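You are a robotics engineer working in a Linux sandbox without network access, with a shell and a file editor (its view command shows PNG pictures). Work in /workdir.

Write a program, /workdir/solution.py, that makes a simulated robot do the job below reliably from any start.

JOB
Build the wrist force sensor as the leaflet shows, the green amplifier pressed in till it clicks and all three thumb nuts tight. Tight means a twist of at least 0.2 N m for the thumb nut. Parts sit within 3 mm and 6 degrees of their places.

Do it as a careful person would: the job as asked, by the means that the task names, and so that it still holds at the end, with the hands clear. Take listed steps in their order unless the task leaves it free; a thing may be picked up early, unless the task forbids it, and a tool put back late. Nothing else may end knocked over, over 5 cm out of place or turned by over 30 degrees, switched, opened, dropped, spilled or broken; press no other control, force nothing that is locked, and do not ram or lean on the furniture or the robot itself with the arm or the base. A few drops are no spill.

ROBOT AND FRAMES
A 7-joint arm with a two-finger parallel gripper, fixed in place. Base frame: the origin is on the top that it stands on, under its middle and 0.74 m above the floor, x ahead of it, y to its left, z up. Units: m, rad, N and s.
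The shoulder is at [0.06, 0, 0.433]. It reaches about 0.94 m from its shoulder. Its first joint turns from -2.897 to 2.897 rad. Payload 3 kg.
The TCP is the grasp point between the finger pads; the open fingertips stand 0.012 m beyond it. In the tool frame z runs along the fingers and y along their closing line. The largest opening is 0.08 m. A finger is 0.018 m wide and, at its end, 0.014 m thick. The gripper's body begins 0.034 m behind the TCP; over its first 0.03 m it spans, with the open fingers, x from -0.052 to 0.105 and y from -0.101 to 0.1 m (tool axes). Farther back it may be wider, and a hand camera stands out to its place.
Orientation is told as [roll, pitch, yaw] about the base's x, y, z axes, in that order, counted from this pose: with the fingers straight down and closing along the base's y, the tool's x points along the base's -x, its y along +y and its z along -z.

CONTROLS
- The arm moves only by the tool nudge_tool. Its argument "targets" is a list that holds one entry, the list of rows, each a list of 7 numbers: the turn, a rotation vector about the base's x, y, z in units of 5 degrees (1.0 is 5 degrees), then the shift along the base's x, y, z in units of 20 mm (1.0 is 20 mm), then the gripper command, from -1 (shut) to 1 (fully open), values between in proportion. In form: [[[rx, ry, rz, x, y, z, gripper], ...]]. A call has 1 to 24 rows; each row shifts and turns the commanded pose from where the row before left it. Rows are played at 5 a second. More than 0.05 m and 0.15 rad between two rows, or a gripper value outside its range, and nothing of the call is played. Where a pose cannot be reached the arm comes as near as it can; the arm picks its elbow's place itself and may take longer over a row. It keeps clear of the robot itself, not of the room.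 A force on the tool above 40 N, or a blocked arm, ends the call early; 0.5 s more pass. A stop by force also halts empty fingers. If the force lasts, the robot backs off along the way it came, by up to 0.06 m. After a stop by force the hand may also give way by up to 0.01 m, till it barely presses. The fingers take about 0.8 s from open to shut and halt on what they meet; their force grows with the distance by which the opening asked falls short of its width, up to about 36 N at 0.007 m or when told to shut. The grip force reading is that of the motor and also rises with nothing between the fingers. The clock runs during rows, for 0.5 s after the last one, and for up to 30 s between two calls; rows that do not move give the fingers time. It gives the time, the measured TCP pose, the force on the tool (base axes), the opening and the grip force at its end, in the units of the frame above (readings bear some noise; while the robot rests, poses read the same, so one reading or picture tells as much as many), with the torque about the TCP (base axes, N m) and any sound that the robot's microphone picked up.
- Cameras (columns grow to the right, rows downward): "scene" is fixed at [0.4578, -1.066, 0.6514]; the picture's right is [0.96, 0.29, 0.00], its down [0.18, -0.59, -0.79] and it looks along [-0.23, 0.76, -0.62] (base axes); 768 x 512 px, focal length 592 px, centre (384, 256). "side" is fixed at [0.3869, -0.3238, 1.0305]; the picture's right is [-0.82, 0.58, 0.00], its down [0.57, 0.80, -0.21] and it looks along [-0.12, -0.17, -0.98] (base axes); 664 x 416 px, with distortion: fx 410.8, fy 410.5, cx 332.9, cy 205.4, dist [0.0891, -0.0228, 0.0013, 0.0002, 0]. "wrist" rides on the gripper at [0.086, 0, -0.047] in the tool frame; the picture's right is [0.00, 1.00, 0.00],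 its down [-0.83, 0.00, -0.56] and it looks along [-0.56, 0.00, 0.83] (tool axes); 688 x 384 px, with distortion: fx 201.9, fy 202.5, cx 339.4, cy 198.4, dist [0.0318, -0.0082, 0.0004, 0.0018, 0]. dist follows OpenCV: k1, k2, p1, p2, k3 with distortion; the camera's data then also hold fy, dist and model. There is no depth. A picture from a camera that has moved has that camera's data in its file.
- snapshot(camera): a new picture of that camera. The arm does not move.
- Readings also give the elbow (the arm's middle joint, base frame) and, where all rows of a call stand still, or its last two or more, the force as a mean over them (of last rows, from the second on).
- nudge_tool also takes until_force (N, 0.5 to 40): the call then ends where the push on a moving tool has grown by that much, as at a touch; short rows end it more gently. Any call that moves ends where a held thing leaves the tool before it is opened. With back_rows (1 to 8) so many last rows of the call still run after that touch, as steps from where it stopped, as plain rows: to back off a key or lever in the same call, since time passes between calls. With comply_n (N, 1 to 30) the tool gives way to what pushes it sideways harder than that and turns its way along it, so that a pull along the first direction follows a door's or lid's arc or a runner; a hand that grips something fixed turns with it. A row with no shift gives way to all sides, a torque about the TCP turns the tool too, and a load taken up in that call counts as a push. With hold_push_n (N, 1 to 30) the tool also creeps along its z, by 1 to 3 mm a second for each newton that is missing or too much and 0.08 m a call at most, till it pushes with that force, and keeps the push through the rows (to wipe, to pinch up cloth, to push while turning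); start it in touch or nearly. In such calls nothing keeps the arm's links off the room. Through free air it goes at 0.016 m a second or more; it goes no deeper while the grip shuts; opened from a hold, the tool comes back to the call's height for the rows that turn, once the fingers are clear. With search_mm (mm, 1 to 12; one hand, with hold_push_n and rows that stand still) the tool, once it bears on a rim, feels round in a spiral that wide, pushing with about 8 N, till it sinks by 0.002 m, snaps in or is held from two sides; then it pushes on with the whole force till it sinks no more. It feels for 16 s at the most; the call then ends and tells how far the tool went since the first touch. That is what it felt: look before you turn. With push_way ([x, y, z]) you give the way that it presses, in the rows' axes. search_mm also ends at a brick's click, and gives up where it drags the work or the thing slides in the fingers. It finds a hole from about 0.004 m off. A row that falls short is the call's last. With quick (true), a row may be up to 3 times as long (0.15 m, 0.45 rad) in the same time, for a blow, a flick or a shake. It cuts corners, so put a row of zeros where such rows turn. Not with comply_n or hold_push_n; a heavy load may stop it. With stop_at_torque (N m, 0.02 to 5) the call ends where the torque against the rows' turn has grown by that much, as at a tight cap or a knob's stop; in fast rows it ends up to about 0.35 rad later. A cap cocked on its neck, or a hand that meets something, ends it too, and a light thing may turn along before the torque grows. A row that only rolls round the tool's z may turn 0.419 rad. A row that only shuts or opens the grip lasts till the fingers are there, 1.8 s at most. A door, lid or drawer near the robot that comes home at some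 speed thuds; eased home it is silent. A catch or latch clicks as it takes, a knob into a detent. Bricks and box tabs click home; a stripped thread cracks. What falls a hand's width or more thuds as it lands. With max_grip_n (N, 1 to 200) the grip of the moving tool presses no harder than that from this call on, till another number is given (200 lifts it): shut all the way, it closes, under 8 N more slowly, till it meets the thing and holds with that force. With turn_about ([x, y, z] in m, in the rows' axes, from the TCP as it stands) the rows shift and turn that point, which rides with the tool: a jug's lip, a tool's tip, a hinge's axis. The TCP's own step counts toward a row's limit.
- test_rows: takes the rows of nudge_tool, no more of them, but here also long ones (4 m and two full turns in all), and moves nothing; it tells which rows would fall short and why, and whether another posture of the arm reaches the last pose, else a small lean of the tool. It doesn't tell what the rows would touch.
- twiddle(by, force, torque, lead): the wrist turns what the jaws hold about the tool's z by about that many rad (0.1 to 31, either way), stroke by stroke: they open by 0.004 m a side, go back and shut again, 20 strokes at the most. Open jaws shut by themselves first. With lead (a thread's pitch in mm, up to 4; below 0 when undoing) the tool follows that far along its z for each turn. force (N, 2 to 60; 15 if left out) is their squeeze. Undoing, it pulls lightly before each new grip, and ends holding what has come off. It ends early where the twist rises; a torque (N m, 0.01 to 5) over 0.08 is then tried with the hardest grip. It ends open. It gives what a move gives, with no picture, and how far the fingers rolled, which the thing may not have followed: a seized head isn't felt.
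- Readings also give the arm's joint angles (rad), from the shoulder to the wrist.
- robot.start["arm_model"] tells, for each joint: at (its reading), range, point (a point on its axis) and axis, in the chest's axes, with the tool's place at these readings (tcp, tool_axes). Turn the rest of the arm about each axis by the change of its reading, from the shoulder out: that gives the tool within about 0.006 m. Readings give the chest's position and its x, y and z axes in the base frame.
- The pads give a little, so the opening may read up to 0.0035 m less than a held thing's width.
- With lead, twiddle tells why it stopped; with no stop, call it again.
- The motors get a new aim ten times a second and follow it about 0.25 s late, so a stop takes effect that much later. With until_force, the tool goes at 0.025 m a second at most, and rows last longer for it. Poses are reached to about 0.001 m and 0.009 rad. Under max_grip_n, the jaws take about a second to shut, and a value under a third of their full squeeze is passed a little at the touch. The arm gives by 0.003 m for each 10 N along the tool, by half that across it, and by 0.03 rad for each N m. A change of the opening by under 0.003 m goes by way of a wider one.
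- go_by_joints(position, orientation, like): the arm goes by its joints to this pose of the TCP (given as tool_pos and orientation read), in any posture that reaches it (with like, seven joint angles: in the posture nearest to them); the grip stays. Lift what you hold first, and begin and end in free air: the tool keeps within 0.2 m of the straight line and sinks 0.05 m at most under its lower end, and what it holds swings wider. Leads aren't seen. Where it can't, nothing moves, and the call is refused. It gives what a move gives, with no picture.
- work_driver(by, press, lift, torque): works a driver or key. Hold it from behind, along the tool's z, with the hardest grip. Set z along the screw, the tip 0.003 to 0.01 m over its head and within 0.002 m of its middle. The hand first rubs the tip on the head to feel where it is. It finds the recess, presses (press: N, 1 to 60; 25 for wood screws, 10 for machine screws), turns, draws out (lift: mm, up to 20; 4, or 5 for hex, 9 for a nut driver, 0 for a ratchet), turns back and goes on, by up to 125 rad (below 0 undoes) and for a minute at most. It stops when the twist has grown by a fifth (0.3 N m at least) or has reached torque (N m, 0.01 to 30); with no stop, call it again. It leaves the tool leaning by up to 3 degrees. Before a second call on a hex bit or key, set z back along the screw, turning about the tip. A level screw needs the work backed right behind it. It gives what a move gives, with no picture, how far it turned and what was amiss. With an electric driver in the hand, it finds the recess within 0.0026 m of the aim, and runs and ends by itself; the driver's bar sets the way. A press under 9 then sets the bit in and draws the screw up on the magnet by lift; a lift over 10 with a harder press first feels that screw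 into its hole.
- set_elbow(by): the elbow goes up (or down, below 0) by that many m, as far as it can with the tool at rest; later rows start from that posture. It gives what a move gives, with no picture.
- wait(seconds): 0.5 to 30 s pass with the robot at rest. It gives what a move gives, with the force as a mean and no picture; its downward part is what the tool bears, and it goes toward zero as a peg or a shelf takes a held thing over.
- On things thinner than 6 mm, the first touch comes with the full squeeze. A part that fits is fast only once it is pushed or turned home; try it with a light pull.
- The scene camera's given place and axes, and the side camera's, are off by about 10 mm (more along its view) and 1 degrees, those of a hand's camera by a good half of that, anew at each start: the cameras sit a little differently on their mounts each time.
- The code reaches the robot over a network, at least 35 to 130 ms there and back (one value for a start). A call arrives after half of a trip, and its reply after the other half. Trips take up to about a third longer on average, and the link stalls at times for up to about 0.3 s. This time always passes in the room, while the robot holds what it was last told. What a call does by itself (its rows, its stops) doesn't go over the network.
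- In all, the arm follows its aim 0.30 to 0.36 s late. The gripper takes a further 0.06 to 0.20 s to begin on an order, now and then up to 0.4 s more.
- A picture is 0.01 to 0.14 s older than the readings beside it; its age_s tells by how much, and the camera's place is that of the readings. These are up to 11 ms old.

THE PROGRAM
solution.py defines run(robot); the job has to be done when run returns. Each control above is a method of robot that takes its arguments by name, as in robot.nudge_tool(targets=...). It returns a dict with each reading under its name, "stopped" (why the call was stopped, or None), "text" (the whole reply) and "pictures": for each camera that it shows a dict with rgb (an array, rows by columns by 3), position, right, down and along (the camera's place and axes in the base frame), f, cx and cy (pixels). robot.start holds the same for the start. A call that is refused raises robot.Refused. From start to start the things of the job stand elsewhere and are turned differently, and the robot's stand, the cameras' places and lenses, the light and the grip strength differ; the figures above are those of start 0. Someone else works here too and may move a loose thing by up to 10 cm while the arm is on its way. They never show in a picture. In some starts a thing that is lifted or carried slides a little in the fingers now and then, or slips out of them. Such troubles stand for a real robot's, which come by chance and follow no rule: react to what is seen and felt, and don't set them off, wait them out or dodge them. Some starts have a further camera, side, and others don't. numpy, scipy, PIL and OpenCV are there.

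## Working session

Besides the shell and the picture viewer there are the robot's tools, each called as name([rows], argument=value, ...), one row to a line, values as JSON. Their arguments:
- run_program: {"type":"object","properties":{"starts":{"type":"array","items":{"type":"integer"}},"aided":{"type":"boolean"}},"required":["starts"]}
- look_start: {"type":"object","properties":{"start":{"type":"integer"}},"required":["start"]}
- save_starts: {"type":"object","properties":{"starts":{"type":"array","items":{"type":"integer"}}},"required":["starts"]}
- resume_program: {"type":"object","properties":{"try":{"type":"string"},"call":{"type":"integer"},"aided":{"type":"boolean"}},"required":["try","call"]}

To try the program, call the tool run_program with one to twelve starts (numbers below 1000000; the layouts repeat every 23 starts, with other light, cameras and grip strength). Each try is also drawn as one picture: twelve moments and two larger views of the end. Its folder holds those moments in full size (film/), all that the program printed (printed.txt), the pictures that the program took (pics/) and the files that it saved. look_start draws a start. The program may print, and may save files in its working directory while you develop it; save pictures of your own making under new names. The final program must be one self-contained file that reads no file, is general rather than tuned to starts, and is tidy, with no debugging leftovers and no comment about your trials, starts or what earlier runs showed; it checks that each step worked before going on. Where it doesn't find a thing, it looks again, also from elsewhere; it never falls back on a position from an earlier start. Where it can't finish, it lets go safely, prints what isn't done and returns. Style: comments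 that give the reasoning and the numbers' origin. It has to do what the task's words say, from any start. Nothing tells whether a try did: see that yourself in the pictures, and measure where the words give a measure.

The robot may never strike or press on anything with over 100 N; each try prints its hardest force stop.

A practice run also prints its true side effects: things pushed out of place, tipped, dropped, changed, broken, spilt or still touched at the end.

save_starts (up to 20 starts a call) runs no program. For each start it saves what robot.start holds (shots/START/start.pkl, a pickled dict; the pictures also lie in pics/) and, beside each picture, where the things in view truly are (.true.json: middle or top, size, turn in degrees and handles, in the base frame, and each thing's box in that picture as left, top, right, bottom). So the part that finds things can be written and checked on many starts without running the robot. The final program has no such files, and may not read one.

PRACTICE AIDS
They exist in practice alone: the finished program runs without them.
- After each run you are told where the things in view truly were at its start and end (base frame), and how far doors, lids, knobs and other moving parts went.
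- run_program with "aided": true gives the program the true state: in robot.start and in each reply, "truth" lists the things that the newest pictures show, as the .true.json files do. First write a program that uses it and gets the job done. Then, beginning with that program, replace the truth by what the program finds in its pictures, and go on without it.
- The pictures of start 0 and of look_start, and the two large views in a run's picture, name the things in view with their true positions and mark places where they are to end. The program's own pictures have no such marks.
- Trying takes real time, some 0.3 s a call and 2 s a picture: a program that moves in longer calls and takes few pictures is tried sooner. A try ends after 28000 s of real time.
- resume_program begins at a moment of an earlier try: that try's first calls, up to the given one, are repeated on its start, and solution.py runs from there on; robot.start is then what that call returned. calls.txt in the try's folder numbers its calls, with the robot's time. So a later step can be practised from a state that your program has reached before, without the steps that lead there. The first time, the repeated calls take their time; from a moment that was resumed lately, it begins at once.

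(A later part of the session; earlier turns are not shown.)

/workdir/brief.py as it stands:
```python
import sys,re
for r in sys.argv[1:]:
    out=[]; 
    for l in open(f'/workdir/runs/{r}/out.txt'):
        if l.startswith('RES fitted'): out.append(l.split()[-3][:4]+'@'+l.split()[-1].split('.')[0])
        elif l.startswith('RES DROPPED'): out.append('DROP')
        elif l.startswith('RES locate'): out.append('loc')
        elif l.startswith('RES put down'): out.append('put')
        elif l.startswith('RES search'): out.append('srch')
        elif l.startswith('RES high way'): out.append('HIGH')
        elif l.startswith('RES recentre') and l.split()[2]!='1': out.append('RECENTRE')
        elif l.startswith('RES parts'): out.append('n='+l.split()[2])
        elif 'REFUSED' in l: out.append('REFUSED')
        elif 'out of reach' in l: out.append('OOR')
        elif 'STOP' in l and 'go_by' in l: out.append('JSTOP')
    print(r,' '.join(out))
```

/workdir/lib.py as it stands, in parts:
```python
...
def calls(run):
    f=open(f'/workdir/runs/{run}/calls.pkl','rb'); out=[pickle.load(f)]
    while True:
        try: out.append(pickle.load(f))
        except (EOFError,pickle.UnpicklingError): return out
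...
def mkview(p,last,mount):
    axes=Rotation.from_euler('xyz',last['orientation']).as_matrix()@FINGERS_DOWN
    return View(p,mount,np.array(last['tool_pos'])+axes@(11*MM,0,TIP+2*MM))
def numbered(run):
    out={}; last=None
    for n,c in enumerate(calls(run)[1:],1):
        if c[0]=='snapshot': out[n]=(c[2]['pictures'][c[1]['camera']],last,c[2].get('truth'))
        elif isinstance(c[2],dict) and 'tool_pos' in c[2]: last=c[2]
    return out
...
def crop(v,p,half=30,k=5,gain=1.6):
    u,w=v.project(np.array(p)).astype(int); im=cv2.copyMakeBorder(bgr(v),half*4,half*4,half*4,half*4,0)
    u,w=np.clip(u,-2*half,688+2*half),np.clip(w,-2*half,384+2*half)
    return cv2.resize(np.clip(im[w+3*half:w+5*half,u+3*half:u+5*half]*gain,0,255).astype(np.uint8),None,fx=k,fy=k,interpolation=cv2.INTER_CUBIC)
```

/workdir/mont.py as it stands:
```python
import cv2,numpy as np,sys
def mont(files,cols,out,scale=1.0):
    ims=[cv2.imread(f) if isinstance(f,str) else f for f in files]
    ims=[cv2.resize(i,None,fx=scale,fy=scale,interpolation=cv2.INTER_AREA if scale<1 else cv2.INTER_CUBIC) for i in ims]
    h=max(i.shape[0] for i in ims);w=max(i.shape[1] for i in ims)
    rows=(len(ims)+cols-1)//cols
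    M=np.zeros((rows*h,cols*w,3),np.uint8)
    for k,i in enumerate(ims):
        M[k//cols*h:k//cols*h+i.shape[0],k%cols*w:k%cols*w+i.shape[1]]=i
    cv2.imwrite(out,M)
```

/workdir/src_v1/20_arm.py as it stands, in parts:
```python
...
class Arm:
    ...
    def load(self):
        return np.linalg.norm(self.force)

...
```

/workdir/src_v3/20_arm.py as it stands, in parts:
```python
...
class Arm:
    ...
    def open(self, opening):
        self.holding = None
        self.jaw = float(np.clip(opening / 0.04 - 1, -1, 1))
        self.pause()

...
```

run_program(starts=[46,47,49,51,53,56,61,66], aided=true)

```text
start 46: the program ran to its end; ended at 1185 s after 629 calls; force stops 0; side effects: none; picture: runs/025_start46/film.png
truly, at the start (base frame, m): load cell middle [0.271, -0.097, 0.013], turned 140.0 degrees; load cap middle [0.388, -0.374, 0.006], turned -122.0 degrees; preload bush middle [0.37, -0.264, 0.008], turned 47.0 degrees; load cell middle [0.223, -0.197, 0.013], turned 167.0 degrees; load cap middle [0.267, -0.23, 0.006], turned 11.0 degrees; preload bush middle [0.387, -0.425, 0.008], turned 64.0 degrees; load cell middle [0.092, -0.403, 0.013], turned -10.0 degrees; load cap middle [0.39, -0.215, 0.006], turned -107.0 degrees; preload bush middle [0.25, -0.291, 0.008], turned 110.0 degrees; housing ring middle [0.347, -0.6, 0.015], turned 95.0 degrees; tool plate middle [0.187, -0.552, 0.011], turned -168.0 degrees; amplifier module middle [0.091, -0.33, 0.008], turned -86.0 degrees; thumb nut middle [0.07, -0.192, 0.008], turned -95.0 degrees; thumb nut middle [0.359, -0.109, 0.008], turned -55.0 degrees; thumb nut middle [0.319, -0.264, 0.008], turned 125.0 degrees; sensor flange middle [0.235, -0.395, 0.039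], turned 90.0 degrees
truly, at the end (base frame, m): load cell middle [0.253, -0.427, 0.028], turned 127.0 degrees; load cap middle [0.252, -0.362, 0.04], turned -122.0 degrees; preload bush middle [0.213, -0.43, 0.061], turned 43.0 degrees; load cell middle [0.196, -0.395, 0.028], turned 165.0 degrees; load cap middle [0.196, -0.394, 0.04], turned -19.0 degrees; preload bush middle [0.213, -0.357, 0.06], turned 63.0 degrees; load cell middle [0.253, -0.361, 0.028], turned -10.0 degrees; load cap middle [0.252, -0.427, 0.04], turned -107.0 degrees; preload bush middle [0.276, -0.394, 0.061], turned -175.0 degrees; housing ring middle [0.234, -0.395, 0.031], turned 94.0 degrees; tool plate middle [0.234, -0.393, 0.057], turned -150.0 degrees; amplifier module middle [0.234, -0.394, 0.03], turned -90.0 degrees; thumb nut middle [0.213, -0.358, 0.076], turned 147.0 degrees; thumb nut middle [0.214, -0.43, 0.076], turned 90.0 degrees; thumb nut middle [0.277, -0.394, 0.076], turned -74.0 degrees; sensor flange middle [0.234, -0.394, 0.039], turned 90.0 degrees

start 47: the program ran to its end; ended at 1234 s after 674 calls; force stops 0; side effects: none; picture: runs/025_start47/film.png
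truly, at the start (base frame, m): load cell middle [0.069, -0.466, 0.013], turned 131.0 degrees; load cap middle [0.374, -0.488, 0.006], turned 167.0 degrees; preload bush middle [0.091, -0.239, 0.008], turned 160.0 degrees; load cell middle [0.168, -0.288, 0.013], turned -89.0 degrees; load cap middle [0.368, -0.353, 0.006], turned -90.0 degrees; preload bush middle [0.395, -0.305, 0.008], turned 157.0 degrees; load cell middle [0.335, -0.252, 0.013], turned 56.0 degrees; load cap middle [0.323, -0.099, 0.006], turned 138.0 degrees; preload bush middle [0.261, -0.09, 0.008], turned 166.0 degrees; housing ring middle [0.312, -0.593, 0.015], turned 76.0 degrees; tool plate middle [0.143, -0.569, 0.011], turned 175.0 degrees; amplifier module middle [0.267, -0.23, 0.008], turned 17.0 degrees; thumb nut middle [0.151, -0.208, 0.008], turned -143.0 degrees; thumb nut middle [0.355, -0.419, 0.008], turned -135.0 degrees; thumb nut middle [0.209, -0.174, 0.008], turned 60.0 degrees; force sensor leaflet middle [-0.084, -0.418, 0.133], turned 96.0 degrees
truly, at the end (base frame, m): load cell middle [0.253, -0.428, 0.028], turned -137.0 degrees; load cap middle [0.196, -0.395, 0.04], turned 151.0 degrees; preload bush middle [0.214, -0.358, 0.06], turned 156.0 degrees; load cell middle [0.253, -0.362, 0.028], turned -89.0 degrees; load cap middle [0.253, -0.362, 0.04], turned -90.0 degrees; preload bush middle [0.277, -0.394, 0.061], turned 155.0 degrees; load cell middle [0.196, -0.395, 0.028], turned -94.0 degrees; load cap middle [0.254, -0.428, 0.04], turned 133.0 degrees; preload bush middle [0.213, -0.43, 0.061], turned 31.0 degrees; housing ring middle [0.234, -0.395, 0.031], turned 76.0 degrees; tool plate middle [0.235, -0.394, 0.057], turned -150.0 degrees;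 amplifier module middle [0.235, -0.395, 0.03], turned 0.0 degrees; thumb nut middle [0.214, -0.358, 0.076], turned 107.0 degrees; thumb nut middle [0.277, -0.395, 0.076], turned -75.0 degrees; thumb nut middle [0.214, -0.431, 0.076], turned 169.0 degrees; sensor flange middle [0.235, -0.395, 0.039], turned 90.0 degrees

start 49: the program ran to its end; ended at 1339 s after 730 calls; force stops 0; side effects: none; picture: runs/025_start49/film.png
truly, at the start (base frame, m): load cell middle [0.351, -0.314, 0.013], turned -174.0 degrees; load cap middle [0.329, -0.031, 0.006], turned -112.0 degrees; preload bush middle [0.355, -0.434, 0.008], turned 113.0 degrees; load cell middle [0.226, -0.191, 0.013], turned 28.0 degrees; load cap middle [0.375, -0.482, 0.006], turned 21.0 degrees; preload bush middle [0.297, -0.234, 0.008], turned -31.0 degrees; load cell middle [0.325, -0.168, 0.013], turned -86.0 degrees; load cap middle [0.196, -0.25, 0.006], turned -165.0 degrees; preload bush middle [0.164, -0.173, 0.008], turned 32.0 degrees; housing ring middle [0.345, -0.605, 0.015], turned 179.0 degrees; tool plate middle [0.169, -0.555, 0.011], turned 89.0 degrees; amplifier module middle [0.089, -0.408, 0.008], turned -2.0 degrees; thumb nut middle [0.425, -0.237, 0.008], turned -18.0 degrees; thumb nut middle [0.374, -0.142, 0.008], turned 149.0 degrees; thumb nut middle [0.288, -0.285, 0.008], turned -42.0 degrees; force sensor leaflet middle [-0.11, -0.383, 0.133], turned 93.0 degrees
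truly, at the end (base frame, m): load cell middle [0.254, -0.361, 0.028], turned 170.0 degrees; load cap middle [0.253, -0.427, 0.04], turned -99.0 degrees; preload bush middle [0.278, -0.395, 0.061], turned -8.0 degrees; load cell middle [0.198, -0.394, 0.028], turned 40.0 degrees; load cap middle [0.198, -0.394, 0.04], turned 18.0 degrees; preload bush middle [0.215, -0.358, 0.061], turned -33.0 degrees; load cell middle [0.254, -0.427, 0.028], turned -80.0 degrees; load cap middle [0.254, -0.361, 0.04], turned -165.0 degrees; preload bush middle [0.215, -0.431, 0.06], turned 32.0 degrees; housing ring middle [0.235, -0.394, 0.031], turned 179.0 degrees; tool plate middle [0.235, -0.394, 0.057], turned 90.0 degrees; amplifier module middle [0.235, -0.395, 0.03], turned 1.0 degrees; thumb nut middle [0.214, -0.359, 0.076], turned 2.0 degrees; thumb nut middle [0.214, -0.431, 0.076], turned -54.0 degrees; thumb nut middle [0.277, -0.395, 0.076], turned -58.0 degrees; sensor flange middle [0.235, -0.395, 0.039], turned 90.0 degrees

start 51: the program ran to its end; ended at 1376 s after 726 calls; force stops 0; side effects: none; picture: runs/025_start51/film.png
truly, at the start (base frame, m): load cell middle [0.084, -0.347, 0.013], turned 106.0 degrees; load cap middle [0.341, -0.141, 0.006], turned -76.0 degrees; preload bush middle [0.348, -0.243, 0.008], turned 169.0 degrees; load cell middle [0.179, -0.24, 0.013], turned 143.0 degrees; load cap middle [0.412, -0.147, 0.006], turned -165.0 degrees; preload bush middle [0.273, -0.292, 0.008], turned -108.0 degrees; load cell middle [0.289, -0.035, 0.013], turned 44.0 degrees; load cap middle [0.405, -0.202, 0.006], turned -68.0 degrees; preload bush middle [0.065, -0.254, 0.008], turned -90.0 degrees;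 housing ring middle [0.333, -0.542, 0.015], turned 89.0 degrees; tool plate middle [0.129, -0.558, 0.011], turned -5.0 degrees; amplifier module middle [0.134, -0.309, 0.008], turned 50.0 degrees; thumb nut middle [0.359, -0.397, 0.008], turned -134.0 degrees; thumb nut middle [0.241, -0.205, 0.008], turned -59.0 degrees; thumb nut middle [0.37, -0.307, 0.008], turned 158.0 degrees; sensor flange middle [0.235, -0.395, 0.039], turned 90.0 degrees
truly, at the end (base frame, m): load cell middle [0.253, -0.362, 0.028], turned 110.0 degrees; load cap middle [0.198, -0.396, 0.04], turned -64.0 degrees; preload bush middle [0.214, -0.358, 0.06], turned 157.0 degrees; load cell middle [0.197, -0.396, 0.028], turned 161.0 degrees; load cap middle [0.253, -0.428, 0.04], turned -150.0 degrees; preload bush middle [0.277, -0.395, 0.061], turned -33.0 degrees; load cell middle [0.254, -0.428, 0.028], turned 44.0 degrees; load cap middle [0.254, -0.362, 0.04], turned -68.0 degrees; preload bush middle [0.213, -0.43, 0.061], turned -92.0 degrees; housing ring middle [0.235, -0.396, 0.031], turned 87.0 degrees; tool plate middle [0.235, -0.394, 0.057], turned -31.0 degrees; amplifier module middle [0.235, -0.395, 0.03], turned 90.0 degrees; thumb nut middle [0.277, -0.395, 0.076], turned 35.0 degrees; thumb nut middle [0.214, -0.431, 0.076], turned 71.0 degrees; thumb nut middle [0.214, -0.358, 0.076], turned 53.0 degrees; sensor flange middle [0.235, -0.395, 0.039], turned 90.0 degrees

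start 53: the program ran to its end; ended at 1195 s after 694 calls; force stops 0; side effects: none; picture: runs/025_start53/film.png
truly, at the start (base frame, m): load cell middle [0.278, -0.154, 0.013], turned -52.0 degrees; load cap middle [0.085, -0.433, 0.006], turned 40.0 degrees; preload bush middle [0.134, -0.427, 0.008], turned -39.0 degrees; load cell middle [0.401, -0.437, 0.013], turned -29.0 degrees; load cap middle [0.226, -0.153, 0.006], turned 71.0 degrees; preload bush middle [0.372, -0.087, 0.008], turned -17.0 degrees; load cell middle [0.225, -0.284, 0.013], turned -83.0 degrees; load cap middle [0.326, -0.462, 0.006], turned 2.0 degrees; preload bush middle [0.173, -0.187, 0.008], turned 117.0 degrees; housing ring middle [0.314, -0.577, 0.015], turned 90.0 degrees; tool plate middle [0.156, -0.553, 0.011], turned 85.0 degrees; amplifier module middle [0.373, -0.339, 0.008], turned 79.0 degrees; thumb nut middle [0.281, -0.261, 0.008], turned -146.0 degrees; thumb nut middle [0.366, -0.255, 0.008], turned -65.0 degrees; thumb nut middle [0.118, -0.372, 0.008], turned -7.0 degrees
truly, at the end (base frame, m): load cell middle [0.254, -0.427, 0.028], turned -47.0 degrees; load cap middle [0.197, -0.395, 0.04], turned 40.0 degrees; preload bush middle [0.277, -0.394, 0.061], turned -39.0 degrees; load cell middle [0.254, -0.361, 0.028], turned -29.0 degrees; load cap middle [0.254, -0.427, 0.04], turned 176.0 degrees; preload bush middle [0.215, -0.43, 0.06], turned -19.0 degrees; load cell middle [0.197, -0.395, 0.028], turned -80.0 degrees; load cap middle [0.255, -0.361, 0.04], turned -44.0 degrees; preload bush middle [0.215, -0.358, 0.061], turned 131.0 degrees; housing ring middle [0.236, -0.395, 0.031], turned 88.0 degrees; tool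 plate middle [0.236, -0.395, 0.057], turned 89.0 degrees; amplifier module middle [0.235, -0.395, 0.03], turned 90.0 degrees; thumb nut middle [0.214, -0.358, 0.076], turned -124.0 degrees; thumb nut middle [0.214, -0.431, 0.076], turned -107.0 degrees; thumb nut middle [0.277, -0.395, 0.076], turned -125.0 degrees; sensor flange middle [0.235, -0.395, 0.039], turned 90.0 degrees

start 56: the program ran to its end; ended at 1181 s after 663 calls; force stops 0; side effects: none; picture: runs/025_start56/film.png
truly, at the start (base frame, m): load cell middle [0.086, -0.188, 0.013], turned 99.0 degrees; load cap middle [0.296, -0.282, 0.006], turned 5.0 degrees; preload bush middle [0.38, -0.293, 0.008], turned -156.0 degrees; load cell middle [0.367, -0.386, 0.013], turned 25.0 degrees; load cap middle [0.055, -0.309, 0.006], turned -163.0 degrees; preload bush middle [0.211, -0.202, 0.008], turned -7.0 degrees; load cell middle [0.34, -0.438, 0.013], turned -128.0 degrees; load cap middle [0.333, -0.321, 0.006], turned 4.0 degrees; preload bush middle [0.124, -0.238, 0.008], turned 145.0 degrees; housing ring middle [0.352, -0.548, 0.015], turned 84.0 degrees; tool plate middle [0.114, -0.636, 0.011], turned 100.0 degrees; amplifier module middle [0.138, -0.355, 0.008], turned 109.0 degrees; thumb nut middle [0.285, -0.188, 0.008], turned 60.0 degrees; thumb nut middle [0.295, -0.127, 0.008], turned -8.0 degrees; thumb nut middle [0.21, -0.281, 0.008], turned 70.0 degrees; sensor flange middle [0.235, -0.395, 0.039], turned 90.0 degrees
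truly, at the end (base frame, m): load cell middle [0.254, -0.427, 0.028], turned 100.0 degrees; load cap middle [0.198, -0.395, 0.04], turned -25.0 degrees; preload bush middle [0.277, -0.395, 0.061], turned -158.0 degrees; load cell middle [0.198, -0.395, 0.028], turned 10.0 degrees; load cap middle [0.254, -0.427, 0.04], turned 167.0 degrees; preload bush middle [0.215, -0.431, 0.06], turned -39.0 degrees; load cell middle [0.253, -0.362, 0.028], turned -154.0 degrees; load cap middle [0.254, -0.362, 0.04], turned -11.0 degrees; preload bush middle [0.215, -0.358, 0.061], turned 142.0 degrees; housing ring middle [0.236, -0.395, 0.031], turned 81.0 degrees; tool plate middle [0.235, -0.395, 0.057], turned 90.0 degrees; amplifier module middle [0.235, -0.395, 0.03], turned 90.0 degrees; thumb nut middle [0.214, -0.358, 0.076], turned 102.0 degrees; thumb nut middle [0.214, -0.431, 0.076], turned -88.0 degrees; thumb nut middle [0.277, -0.395, 0.076], turned 89.0 degrees; sensor flange middle [0.235, -0.395, 0.039], turned 90.0 degrees

start 61: the program ran to its end; ended at 1312 s after 748 calls; force stops 0; side effects: none; picture: runs/025_start61/film.png
truly, at the start (base frame, m): load cell middle [0.121, -0.385, 0.013], turned 132.0 degrees; load cap middle [0.156, -0.214, 0.006], turned 117.0 degrees; preload bush middle [0.375, -0.164, 0.008], turned 94.0 degrees; load cell middle [0.369, -0.396, 0.013], turned -54.0 degrees; load cap middle [0.336, -0.32, 0.006], turned 173.0 degrees; preload bush middle [0.128, -0.271, 0.008], turned -177.0 degrees; load cell middle [0.311, -0.152, 0.013], turned -27.0 degrees; load cap middle [0.216, -0.217, 0.006], turned 14.0 degrees; preload bush middle [0.213, -0.275, 0.008], turned 39.0 degrees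; housing ring middle [0.33, -0.588, 0.015], turned 109.0 degrees; tool plate middle [0.16, -0.569, 0.011], turned 76.0 degrees; amplifier module middle [0.389, -0.333, 0.008], turned 61.0 degrees; thumb nut middle [0.323, -0.247, 0.008], turned -44.0 degrees; thumb nut middle [0.301, -0.067, 0.008], turned -29.0 degrees; thumb nut middle [0.099, -0.46, 0.008], turned 33.0 degrees; force sensor leaflet middle [-0.077, -0.377, 0.133], turned 101.0 degrees
truly, at the end (base frame, m): load cell middle [0.253, -0.361, 0.028], turned 162.0 degrees; load cap middle [0.198, -0.394, 0.04], turned -17.0 degrees; preload bush middle [0.215, -0.431, 0.06], turned 92.0 degrees; load cell middle [0.197, -0.394, 0.028], turned -70.0 degrees; load cap middle [0.254, -0.361, 0.04], turned 159.0 degrees; preload bush middle [0.215, -0.358, 0.061], turned -164.0 degrees; load cell middle [0.253, -0.427, 0.028], turned -25.0 degrees; load cap middle [0.254, -0.427, 0.04], turned 43.0 degrees; preload bush middle [0.278, -0.395, 0.061], turned -22.0 degrees; housing ring middle [0.235, -0.395, 0.031], turned 107.0 degrees; tool plate middle [0.235, -0.395, 0.057], turned 90.0 degrees; amplifier module middle [0.235, -0.395, 0.03], turned 90.0 degrees; thumb nut middle [0.214, -0.358, 0.076], turned -11.0 degrees; thumb nut middle [0.214, -0.431, 0.076], turned -56.0 degrees; thumb nut middle [0.277, -0.395, 0.076], turned 153.0 degrees; sensor flange middle [0.235, -0.395, 0.039], turned 90.0 degrees

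start 66: the program ran to its end; ended at 839 s after 490 calls; force stops 3, the hardest at 42 N; side effects: none; picture: runs/025_start66/film.png
truly, at the start (base frame, m): load cell middle [0.385, -0.598, 0.013], turned 171.0 degrees; load cap middle [0.314, -0.023, 0.006], turned -50.0 degrees; preload bush middle [0.093, -0.436, 0.008], turned 47.0 degrees; load cell middle [0.312, -0.206, 0.013], turned 150.0 degrees; load cap middle [0.394, -0.088, 0.006], turned 145.0 degrees; preload bush middle [0.113, -0.352, 0.008], turned 2.0 degrees; load cell middle [0.334, -0.285, 0.013], turned -154.0 degrees; load cap middle [0.337, -0.415, 0.006], turned 77.0 degrees; preload bush middle [0.153, -0.296, 0.008], turned -42.0 degrees; housing ring middle [0.284, -0.548, 0.015], turned -97.0 degrees; tool plate middle [0.097, -0.554, 0.011], turned 93.0 degrees; amplifier module middle [0.404, -0.36, 0.008], turned 77.0 degrees; thumb nut middle [0.067, -0.264, 0.008], turned 98.0 degrees; thumb nut middle [0.037, -0.385, 0.008], turned -93.0 degrees; thumb nut middle [0.21, -0.251, 0.008], turned -46.0 degrees; force sensor leaflet middle [-0.109, -0.368, 0.133], turned 88.0 degrees
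truly, at the end (base frame, m): load cell middle [0.385, -0.598, 0.013], turned 171.0 degrees; load cap middle [0.314, -0.023, 0.006], turned -50.0 degrees; preload bush middle [0.093, -0.436, 0.008], turned 47.0 degrees; load cell middle [0.312, -0.206, 0.013], turned 150.0 degrees; load cap middle [0.394, -0.088, 0.006], turned 145.0 degrees; preload bush middle [0.113, -0.352, 0.008], turned 2.0 degrees; load cell middle [0.334, -0.285, 0.013], turned -154.0 degrees; load cap middle [0.337, -0.415, 0.006], turned 77.0 degrees; preload bush middle [0.143, -0.281, 0.008], turned -5.0 degrees; housing ring middle [0.284, -0.548, 0.015], turned -97.0 degrees; tool plate middle [0.097, -0.554, 0.011], turned 93.0 degrees; amplifier module middle [0.388, -0.466, 0.008], turned 95.0 degrees; thumb nut middle [0.067, -0.264, 0.008], turned 98.0 degrees; thumb nut middle [0.037, -0.385, 0.008], turned -93.0 degrees; thumb nut middle [0.209, -0.234, 0.008], turned -62.0 degrees; sensor flange middle [0.212, -0.312, 0.039], turned 70.0 degrees
Not done, as the amplifier would not go in: amplifier 1, load cell 1, load cell 2, load cell 3, load cap 1, load cap 2, load cap 3, housing ring 1, tool plate 1, preload bush 1, preload bush 2, preload bush 3, thumb nut 1, thumb nut 2, thumb nut 3, tightening.
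```

```bash
cd /workdir; python brief.py $(ls runs | grep ^025) | cut -c1-420; grep -n "RES\|STOP" runs/025_start66/out.txt | cut -c1-240 | head -40
```

```text
025_start46 n=15 ampl@86 cell@122 cell@167 REFUSED cell@215 cap@248 cap@286 cap@319 srch ring@375 plat@410 bush@449 bush@484 bush@528 nut@683 put nut@867 nut@1012
025_start47 n=15 ampl@81 cell@111 cell@147 cell@186 cap@216 cap@255 DROP loc REFUSED cap@385 ring@419 plat@454 bush@485 REFUSED bush@531 REFUSED bush@583 nut@742 put nut@929 REFUSED nut@1067
025_start49 n=15 ampl@81 cell@115 REFUSED cell@167 srch cell@207 cap@250 srch cap@309 REFUSED REFUSED JSTOP DROP loc REFUSED REFUSED REFUSED cap@436 ring@473 plat@508 srch bush@550 srch bush@587 put bush@660 nut@818 nut@964 DROP loc loc HIGH nut@1202
025_start51 n=15 ampl@85 srch cell@128 cell@173 REFUSED cell@228 cap@260 loc loc cap@384 cap@420 ring@456 plat@492 bush@529 DROP loc loc bush@647 bush@698 nut@849 nut@1008 REFUSED nut@1158
025_start53 n=15 ampl@79 loc loc cell@196 cell@240 srch cell@290 cap@324 cap@358 REFUSED cap@403 ring@442 plat@476 srch bush@521 put bush@588 bush@634 nut@786 nut@928 nut@1070
025_start56 n=14 ampl@83 cell@115 cell@152 put cell@219 srch cap@261 cap@301 cap@343 ring@376 plat@416 RECENTRE bush@469 REFUSED bush@518 REFUSED srch bush@576 nut@729 nut@881 REFUSED nut@1054
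025_start61 n=15 loc ampl@125 cell@157 cell@193 cell@229 cap@258 loc loc REFUSED cap@432 REFUSED cap@489 ring@523 plat@558 bush@598 srch bush@656 bush@701 nut@857 nut@1008 REFUSED nut@1168
025_start66 n=15 srch put RECENTRE loc srch put RECENTRE loc srch put RECENTRE loc srch put RECENTRE loc srch put RECENTRE loc srch HIGH put RECENTRE loc srch HIGH put RECENTRE loc srch put RECENTRE loc
1:RES start None
35:RES flange [ 235.31 -394.04] 270.03896502339074 [-3.6 -4.1 -7.7 -3.8  3.4 -0.7]
36:RES parts 15 [('cell', [314.0, -205.0]), (' cap', [397.0, -84.0]), (' cap', [316.0, -18.0]), ('late', [95.0, -554.0]), ('cell', [386.0, -597.0]), ('ring', [283.0, -547.0]), (' nut', [210.0, -250.0]), ('cell', [336.0, -283.0]), (' nut', [
37:RES plan amplifier [ 404.3 -359.7    8. ] 0 [-90.   0.] 0.031 0.4 [-0.8  0.5  0.   2.4  0.   0.3  0.8]
48:RES grip amplifier 21.3 21.0 13.9
50:RES way (12, [56, 56, 56, 60, 78, 96, 104, 104, 104, 104, 104, 104])
54: #48 nudge 77.5 (85) [235.6, -393.6, 43.8] [0.0, 0.1, -90.1] F [-0.2, 0.1, 0.9] w 21.3 q [-1.2, 0.7, 0.0, 2.5, 0.0, 0.0, 0.4] STOP
55:RES down amplifier [0.29 0.05 1.8 ] [-0.2  0.1  0.9] False
57: #50 nudge 86.8 (97) [234.3, -393.4, 42.0] [2.8, -0.4, -88.5] F [-0.15, 1.3, 8.86] w 21.1 q [-1.2, 0.7, 0.1, 2.5, -0.0, -0.0, 0.4] STOP the tool went since the first touch: [-0.0015, 0.0006, -0.0018] stopped in row 2: it sank and bears a
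58:RES search amplifier [-1.01  0.25  0.  ] [-0.15  1.3   8.86] False
59: #51 nudge 87.8 (99) [234.2, -393.5, 42.7] [2.6, -0.4, -88.5] F [-0.2, 0.9, 2.0] w 21.1 q [-1.2, 0.7, 0.1, 2.5, -0.0, -0.0, 0.4] STOP
60:RES way (29, [104, 104, 104, 104, 104, 104, 96, 78, 60, 56, 56, 56, 56, 56, 56, 56, 56, 56, 56, 56, 56, 56, 56, 56, 56, 56, 56, 56, 56])
64:RES put down [ 387. -474.   20.] [-89.   0.]
65: #55 nudge 99.6 (113) [386.6, -474.1, 20.2] [-0.2, -0.1, -88.6] F [1.1, -0.2, 0.7] w 21.1 q [-0.9, 0.9, -0.0, 2.0, 0.0, 0.3, 0.6] STOP
80:RES recentre 4 [-0.14  0.27  0.2 ] 0.92 0.93
100:RES locate amplifier [('fier', [386.8, -474.0, 8.0], 0, 0.88)]
101:RES truth [0.386, -0.475, 0.008] tilt 0 yaw 91.0 found [ 0.3868 -0.474   0.008 ] 0
102:RES plan amplifier [ 386.8 -474.     8. ] 0 [-88.   0.] 0.031 0.4 [-1.   0.6  0.   2.1  0.   0.5  0.6]
113:RES grip amplifier 21.7 21.0 14.6
115:RES way (12, [57, 57, 57, 57, 57, 57, 57, 57, 57, 57, 57, 57])
120: #104 nudge 169.2 (180) [236.2, -394.9, 46.5] [0.0, 0.0, -89.9] F [-0.2, -0.9, 0.7] w 21.6 q [-1.1, 0.6, -0.0, 2.5, 0.1, 0.0, 0.4] STOP
121:RES down amplifier [ 0.89 -1.22  3.9 ] [-0.2 -0.9  0.7] False
123: #106 nudge 180.5 (194) [235.2, -388.5, 42.7] [1.4, -0.1, -86.7] F [-1.26, 0.31, 8.21] w 21.1 q [-1.2, 0.7, 0.0, 2.5, 0.0, -0.0, 0.3] STOP the tool went since the first touch: [-0.0007, 0.0068, -0.0035] stopped in row 2: it sank and bea
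124:RES search amplifier [-0.11  5.18  0.1 ] [-1.26  0.31  8.21] False
125: #107 nudge 181.5 (196) [234.9, -388.5, 43.9] [1.2, -0.2, -86.7] F [-0.8, 0.2, 0.8] w 21.1 q [-1.2, 0.6, 0.0, 2.5, 0.0, -0.0, 0.3] STOP
126:RES way (22, [96, 96, 96, 96, 78, 60, 57, 57, 57, 57, 57, 57, 57, 57, 57, 57, 57, 57, 57, 57, 57, 57])
129:RES put down [ 387. -474.   21.] [-87.   0.]
130: #110 nudge 191.2 (205) [387.8, -475.3, 21.0] [0.1, -0.1, -86.7] F [0.4, 0.5, 0.6] w 21.1 q [-0.9, 0.9, -0.0, 2.0, 0.1, 0.3, 0.5] STOP
145:RES recentre 4 [0.09 4.99 4.52] 0.29 0.92
165:RES locate amplifier [('fier', [388.1, -475.5, 8.0], 0, 0.89)]
166:RES truth [0.388, -0.477, 0.008] tilt 0 yaw 94.0 found [ 0.3881 -0.4755  0.008 ] 0
167:RES plan amplifier [ 388.1 -475.5    8. ] 0 [-87.   0.] 0.031 0.4 [-1.   0.6  0.   2.1  0.   0.5  0.5]
178:RES grip amplifier 21.5 21.0 13.5
180:RES way (12, [56, 56, 56, 56, 56, 56, 74, 74, 74, 74, 74, 56])
187: #161 nudge 263.3 (280) [235.8, -389.4, 43.8] [0.3, 0.0, -85.3] F [0.7, -0.1, 0.6] w 21.5 q [-1.2, 0.7, 0.0, 2.5, 0.0, -0.0, 0.3] STOP stopped in row 6: the force on the tool passed its limit at 40 N (the readings are from after the sto
188:RES down amplifier [ 0.4  -0.42  1.7 ] [ 0.7 -0.1  0.6] False
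190: #163 nudge 272.0 (291) [234.3, -388.6, 42.4] [2.2, -0.4, -83.5] F [0.31, 1.73, 7.97] w 21.2 q [-1.2, 0.7, 0.1, 2.5, 0.0, -0.0, 0.3] STOP the tool went since the first touch: [-0.0016, 0.0009, -0.001] stopped in row 2: it sank and bears
191:RES search amplifier [-1.1   0.38  0.3 ] [0.31 1.73 7.97] False
192: #164 nudge 273.0 (293) [234.0, -388.2, 43.3] [2.2, -0.5, -83.5] F [0.3, -0.4, 1.3] w 21.2 q [-1.2, 0.7, 0.1, 2.5, 0.0, -0.0, 0.3] STOP
193:RES way (30, [104, 104, 104, 104, 104, 104, 96, 78, 60, 56, 56, 56, 56, 56, 56, 56, 56, 56, 56, 56, 56, 56, 56, 56, 56, 56, 56, 56, 56, 56])
```

```bash
cd /workdir && sed -n '51,60p;117,125p;184,192p' runs/025_start66/out.txt | cut -c1-700; echo; for r in runs/025_start{46,47,49,51,53,56,61} runs/020_start{14,16,18,19,21,22}; do grep -B1 "RES down amplifier\|RES search amplifier" $r/out.txt | cut -c1-330 | sed 's/q \[[^]]*\]//'; done
```

```text
 #45 nudge 71.7 (78) [235.7, -392.5, 103.4] [-0.1, 0.1, -90.1] F [-0.9, 0.7, -0.3] w 21.3 q [-1.1, 0.5, -0.0, 2.6, 0.0, 0.1, 0.4] 
 #46 nudge 74.6 (82) [235.1, -392.8, 51.0] [-0.1, 0.1, -90.1] F [-0.1, -0.6, -0.5] w 21.3 q [-1.1, 0.6, -0.0, 2.5, 0.0, 0.0, 0.4] 
 #47 nudge 75.7 (83) [235.7, -393.6, 50.8] [-0.1, 0.1, -90.1] F [-0.1, 0.6, -0.4] w 21.3 q [-1.1, 0.6, -0.0, 2.5, 0.0, 0.0, 0.4] 
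 #48 nudge 77.5 (85) [235.6, -393.6, 43.8] [0.0, 0.1, -90.1] F [-0.2, 0.1, 0.9] w 21.3 q [-1.2, 0.7, 0.0, 2.5, 0.0, 0.0, 0.4] STOP
RES down amplifier [0.29 0.05 1.8 ] [-0.2  0.1  0.9] False
 #49 nudge 78.6 (86) [235.5, -393.6, 43.8] [0.0, 0.1, -90.1] F [-0.25, -0.11, 0.52] w 21.3 q [-1.2, 0.7, 0.0, 2.5, 0.0, 0.0, 0.4] 
 #50 nudge 86.8 (97) [234.3, -393.4, 42.0] [2.8, -0.4, -88.5] F [-0.15, 1.3, 8.86] w 21.1 q [-1.2, 0.7, 0.1, 2.5, -0.0, -0.0, 0.4] STOP the tool went since the first touch: [-0.0015, 0.0006, -0.0018] stopped in row 2: it sank and bears again, or is held from two sides; the commanded pose is now the measured one
RES search amplifier [-1.01  0.25  0.  ] [-0.15  1.3   8.86] False
 #51 nudge 87.8 (99) [234.2, -393.5, 42.7] [2.6, -0.4, -88.5] F [-0.2, 0.9, 2.0] w 21.1 q [-1.2, 0.7, 0.1, 2.5, -0.0, -0.0, 0.4] STOP
RES way (29, [104, 104, 104, 104, 104, 104, 96, 78, 60, 56, 56, 56, 56, 56, 56, 56, 56, 56, 56, 56, 56, 56, 56, 56, 56, 56, 56, 56, 56])
 #101 nudge 165.4 (176) [236.0, -392.0, 56.0] [0.0, 0.0, -89.9] F [0.2, -0.1, 0.0] w 21.7 q [-1.1, 0.6, -0.0, 2.5, 0.1, 0.0, 0.4] 
 #102 nudge 166.6 (177) [235.9, -392.1, 51.0] [0.0, 0.0, -89.9] F [0.4, 0.5, -0.2] w 21.6 q [-1.1, 0.6, -0.0, 2.5, 0.1, 0.0, 0.4] 
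 #103 nudge 167.7 (178) [235.7, -393.6, 51.0] [0.0, 0.0, -89.9] F [-0.3, -1.1, 0.3] w 21.6 q [-1.1, 0.6, -0.0, 2.5, 0.1, 0.0, 0.4] 
 #104 nudge 169.2 (180) [236.2, -394.9, 46.5] [0.0, 0.0, -89.9] F [-0.2, -0.9, 0.7] w 21.6 q [-1.1, 0.6, -0.0, 2.5, 0.1, 0.0, 0.4] STOP
RES down amplifier [ 0.89 -1.22  3.9 ] [-0.2 -0.9  0.7] False
 #105 nudge 170.3 (181) [236.2, -394.9, 46.6] [0.0, 0.0, -89.9] F [-0.15, 0.08, 0.54] w 21.5 q [-1.1, 0.6, -0.0, 2.5, 0.1, 0.0, 0.4] 
 #106 nudge 180.5 (194) [235.2, -388.5, 42.7] [1.4, -0.1, -86.7] F [-1.26, 0.31, 8.21] w 21.1 q [-1.2, 0.7, 0.0, 2.5, 0.0, -0.0, 0.3] STOP the tool went since the first touch: [-0.0007, 0.0068, -0.0035] stopped in row 2: it sank and bears again, or is held from two sides; the commanded pose is now the measured one
RES search amplifier [-0.11  5.18  0.1 ] [-1.26  0.31  8.21] False
 #107 nudge 181.5 (196) [234.9, -388.5, 43.9] [1.2, -0.2, -86.7] F [-0.8, 0.2, 0.8] w 21.1 q [-1.2, 0.6, 0.0, 2.5, 0.0, -0.0, 0.3] STOP
 #158 nudge 259.4 (276) [235.0, -389.6, 50.3] [0.1, 0.2, -85.4] F [0.8, -0.3, -0.2] w 21.5 q [-1.1, 0.6, 0.0, 2.5, 0.0, 0.0, 0.3] 
 #159 nudge 260.5 (277) [235.7, -388.2, 50.2] [0.1, 0.2, -85.4] F [-0.1, 0.1, -0.3] w 21.5 q [-1.1, 0.6, 0.0, 2.5, 0.0, 0.0, 0.3] 
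 #160 nudge 261.6 (278) [236.1, -389.1, 50.0] [0.1, 0.2, -85.4] F [0.6, 0.6, -0.6] w 21.5 q [-1.1, 0.6, 0.0, 2.5, 0.0, 0.0, 0.3] 
 #161 nudge 263.3 (280) [235.8, -389.4, 43.8] [0.3, 0.0, -85.3] F [0.7, -0.1, 0.6] w 21.5 q [-1.2, 0.7, 0.0, 2.5, 0.0, -0.0, 0.3] STOP stopped in row 6: the force on the tool passed its limit at 40 N (the readings are from after the stop); the commanded pose is now the measured one
RES down amplifier [ 0.4  -0.42  1.7 ] [ 0.7 -0.1  0.6] False
 #162 nudge 264.4 (282) [235.7, -389.4, 43.8] [0.3, 0.0, -85.3] F [-0.23, 0.5, -0.08] w 21.2 q [-1.2, 0.7, 0.0, 2.5, 0.0, -0.0, 0.3] 
 #163 nudge 272.0 (291) [234.3, -388.6, 42.4] [2.2, -0.4, -83.5] F [0.31, 1.73, 7.97] w 21.2 q [-1.2, 0.7, 0.1, 2.5, 0.0, -0.0, 0.3] STOP the tool went since the first touch: [-0.0016, 0.0009, -0.001] stopped in row 2: it sank and bears again, or is held from two sides; the commanded pose is now the measured one
RES search amplifier [-1.1   0.38  0.3 ] [0.31 1.73 7.97] False
 #164 nudge 273.0 (293) [234.0, -388.2, 43.3] [2.2, -0.5, -83.5] F [0.3, -0.4, 1.3] w 21.2 q [-1.2, 0.7, 0.1, 2.5, 0.0, -0.0, 0.3] STOP

 #51 nudge 80.3 (88) [234.0, -394.9, 41.3] [0.0, -0.1, 0.1] F [0.4, 0.0, -0.9] w 21.6  STOP heard: snap
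RES down amplifier [ 0.14 -0.03  0.  ] [ 0.4  0.  -0.9] True
 #48 nudge 75.5 (77) [234.6, -394.7, 42.2] [0.0, 0.2, 0.0] F [0.2, -0.7, 0.0] w 21.5  STOP heard: snap
RES down amplifier [0.2  0.38 0.1 ] [ 0.2 -0.7  0. ] True
 #48 nudge 75.7 (77) [234.1, -394.8, 41.4] [0.1, -0.2, 0.1] F [-0.4, -0.1, 0.8] w 21.5  STOP heard: snap
RES down amplifier [-0.17  0.63 -0.  ] [-0.4 -0.1  0.8] True
 #47 nudge 79.5 (84) [235.3, -395.1, 42.6] [-0.2, 0.0, 0.2] F [0.0, 0.5, 0.8] w 21.4  STOP heard: snap
RES down amplifier [ 0.03 -0.15  0.5 ] [0.  0.5 0.8] True
 #48 nudge 73.6 (76) [235.5, -394.7, 41.5] [-0.2, 0.1, -0.1] F [1.0, -1.0, -0.6] w 21.7  STOP heard: snap
RES down amplifier [-0.26  0.52  0.1 ] [ 1.  -1.  -0.6] True
 #50 nudge 78.0 (78) [235.3, -395.0, 41.8] [0.0, 0.0, 0.1] F [-0.1, 0.3, 1.0] w 21.8  STOP heard: snap
RES down amplifier [-0.2   0.11  0.3 ] [-0.1  0.3  1. ] True
 #80 nudge 120.3 (127) [234.5, -395.0, 41.3] [0.1, 0.2, 0.2] F [0.1, 0.5, 0.7] w 21.6  STOP heard: snap
RES down amplifier [0.16 0.02 0.2 ] [0.1 0.5 0.7] True
 #51 nudge 81.8 (78) [235.0, -394.9, 41.0] [0.2, 0.0, 0.4] F [0.5, -0.1, -0.2] w 21.4  STOP heard: snap
RES down amplifier [0.19 0.14 0.5 ] [ 0.5 -0.1 -0.2] True
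 #51 nudge 78.9 (72) [234.8, -394.8, 42.0] [-0.1, 0.1, 0.0] F [1.1, -1.2, -2.8] w 21.5  STOP heard: snap
RES down amplifier [-0.18  0.08  0.2 ] [ 1.1 -1.2 -2.8] True
 #49 nudge 79.2 (75) [344.9, 284.4, 41.7] [0.0, 0.0, 89.7] F [1.7, -1.0, -1.1] w 21.4  STOP heard: snap
RES down amplifier [ 0.27 -0.2   0.3 ] [ 1.7 -1.  -1.1] True
 #47 nudge 72.1 (66) [395.0, 235.0, 42.2] [0.0, 0.0, 89.8] F [1.3, 0.1, -3.8] w 21.4  STOP heard: snap
RES down amplifier [-0.1   0.19  0.  ] [ 1.3  0.1 -3.8] True
 #47 nudge 80.6 (75) [354.8, -285.2, 42.2] [0.0, -0.1, -89.8] F [0.8, -1.7, -2.1] w 21.4  STOP heard: snap
RES down amplifier [0.07 0.18 0.4 ] [ 0.8 -1.7 -2.1] True
 #52 nudge 77.2 (76) [185.0, -395.1, 42.1] [-0.1, 0.0, -0.1] F [0.4, 0.6, 0.1] w 21.4  STOP heard: snap
RES down amplifier [-0.25 -0.61  0.1 ] [0.4 0.6 0.1] True
```

```bash
cd /workdir && cat > t35.py <<'E'
from lib import *
C=calls('025_start66'); last=None
for n in range(1,260):
    r=C[n][2]
    if not isinstance(r,dict) or 'tool_pos' not in r: continue
    T=r.get('truth') or []; T=T['things'] if isinstance(T,dict) else T
    cur=[(t['name'][:6],t['centre'],t['yaw'],t['tilt']) for t in T if t['name'] in('amplifier module','sensor flange')]
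    if cur!=last and (n<60 or 100<n<110): print(n,cur)
    last=cur
N=numbered('025_start66'); ks=sorted(N); print(ks[:16])
ims=[]
for k in (ks[4],ks[5],ks[6]):
    v=mkview(N[k][0],N[k][1],np.zeros(6)); ims.append(crop(v,(0.235,-0.395,0.025),half=60,k=4,gain=1.4))
v=mkview(N[ks[8]][0],N[ks[8]][1],np.zeros(6)); ims.append(crop(v,(0.404,-0.36,0.012),half=30,k=8,gain=1.4))
cv2.imwrite('v_amp66.png',np.hstack(ims))
E
python t35.py; for i in $(seq 0 22); do python - <<E
import json,glob
for f in glob.glob('/workdir/shots/$i/pics/*scene.true.json'):
    T=json.load(open(f)); T=T['things'] if isinstance(T,dict) else T
    print($i,[(t['centre'][:2],t['yaw']) for t in T if t['name']=='sensor flange'],end='; ')
E
done
```

```text
1 [('amplif', [0.404, -0.36, 0.008], 77.0, 0), ('sensor', [0.235, -0.395, 0.039], 90.0, 0)]
44 [('amplif', [0.404, -0.359, 0.046], 77.0, 0), ('sensor', [0.235, -0.395, 0.039], 90.0, 0)]
45 [('amplif', [0.236, -0.394, 0.091], 90.0, 0), ('sensor', [0.235, -0.395, 0.039], 90.0, 0)]
46 [('amplif', [0.235, -0.394, 0.039], 90.0, 0), ('sensor', [0.235, -0.395, 0.039], 90.0, 0)]
47 [('amplif', [0.236, -0.395, 0.039], 90.0, 0), ('sensor', [0.235, -0.395, 0.039], 90.0, 0)]
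48 [('amplif', [0.236, -0.395, 0.032], 90.0, 0), ('sensor', [0.235, -0.395, 0.039], 90.0, 0)]
50 [('amplif', [0.235, -0.395, 0.03], 91.0, 1), ('sensor', [0.235, -0.395, 0.039], 90.0, 0)]
51 [('amplif', [0.235, -0.395, 0.031], 91.0, 0), ('sensor', [0.235, -0.395, 0.039], 90.0, 0)]
52 [('amplif', [0.235, -0.395, 0.092], 91.0, 2), ('sensor', [0.235, -0.395, 0.039], 90.0, 0)]
53 [('amplif', [0.319, -0.459, 0.044], 91.0, 2), ('sensor', [0.235, -0.395, 0.039], 90.0, 0)]
54 [('amplif', [0.386, -0.476, 0.044], 91.0, 2), ('sensor', [0.235, -0.395, 0.039], 90.0, 0)]
55 [('amplif', [0.386, -0.475, 0.008], 91.0, 2), ('sensor', [0.235, -0.395, 0.039], 90.0, 0)]
56 [('amplif', [0.386, -0.475, 0.008], 91.0, 0), ('sensor', [0.235, -0.395, 0.039], 90.0, 0)]
101 [('amplif', [0.236, -0.394, 0.044], 91.0, 0), ('sensor', [0.235, -0.39, 0.039], 95.0, 0)]
102 [('amplif', [0.236, -0.394, 0.039], 91.0, 0), ('sensor', [0.235, -0.39, 0.039], 95.0, 0)]
103 [('amplif', [0.236, -0.395, 0.038], 91.0, 0), ('sensor', [0.235, -0.39, 0.039], 95.0, 0)]
104 [('amplif', [0.236, -0.396, 0.034], 91.0, 0), ('sensor', [0.235, -0.39, 0.039], 95.0, 0)]
106 [('amplif', [0.236, -0.39, 0.03], 94.0, 0), ('sensor', [0.235, -0.39, 0.039], 95.0, 0)]
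107 [('amplif', [0.235, -0.39, 0.031], 94.0, 0), ('sensor', [0.235, -0.39, 0.039], 95.0, 0)]
108 [('amplif', [0.235, -0.391, 0.082], 94.0, 1), ('sensor', [0.235, -0.39, 0.039], 95.0, 0)]
109 [('amplif', [0.387, -0.475, 0.044], 94.0, 1), ('sensor', [0.235, -0.39, 0.039], 95.0, 0)]
[4, 7, 10, 13, 18, 23, 28, 33, 39, 60, 63, 66, 69, 73, 78, 83]
0 [([0.235, -0.395], 90.0)]; 1 []; 2 [([0.395, 0.235], 180.0)]; 3 []; 4 []; 5 []; 6 []; 7 [([0.235, -0.395], 90.0)]; 8 [([0.235, -0.395], 90.0)]; 9 []; 10 [([0.235, -0.395], 90.0)]; 11 [([0.235, -0.395], 90.0)]; 12 [([0.235, -0.395], 90.0)]; 13 []; 14 []; 15 [([0.235, -0.395], 90.0)]; 16 [([0.235, -0.395], 90.0)]; 17 [([0.235, -0.395], 90.0)]; 18 [([0.345, 0.285], 180.0)]; 19 []; 20 [([0.235, -0.395], 90.0)]; 21 [([0.355, -0.285], 0.0)]; 22 []; 
```

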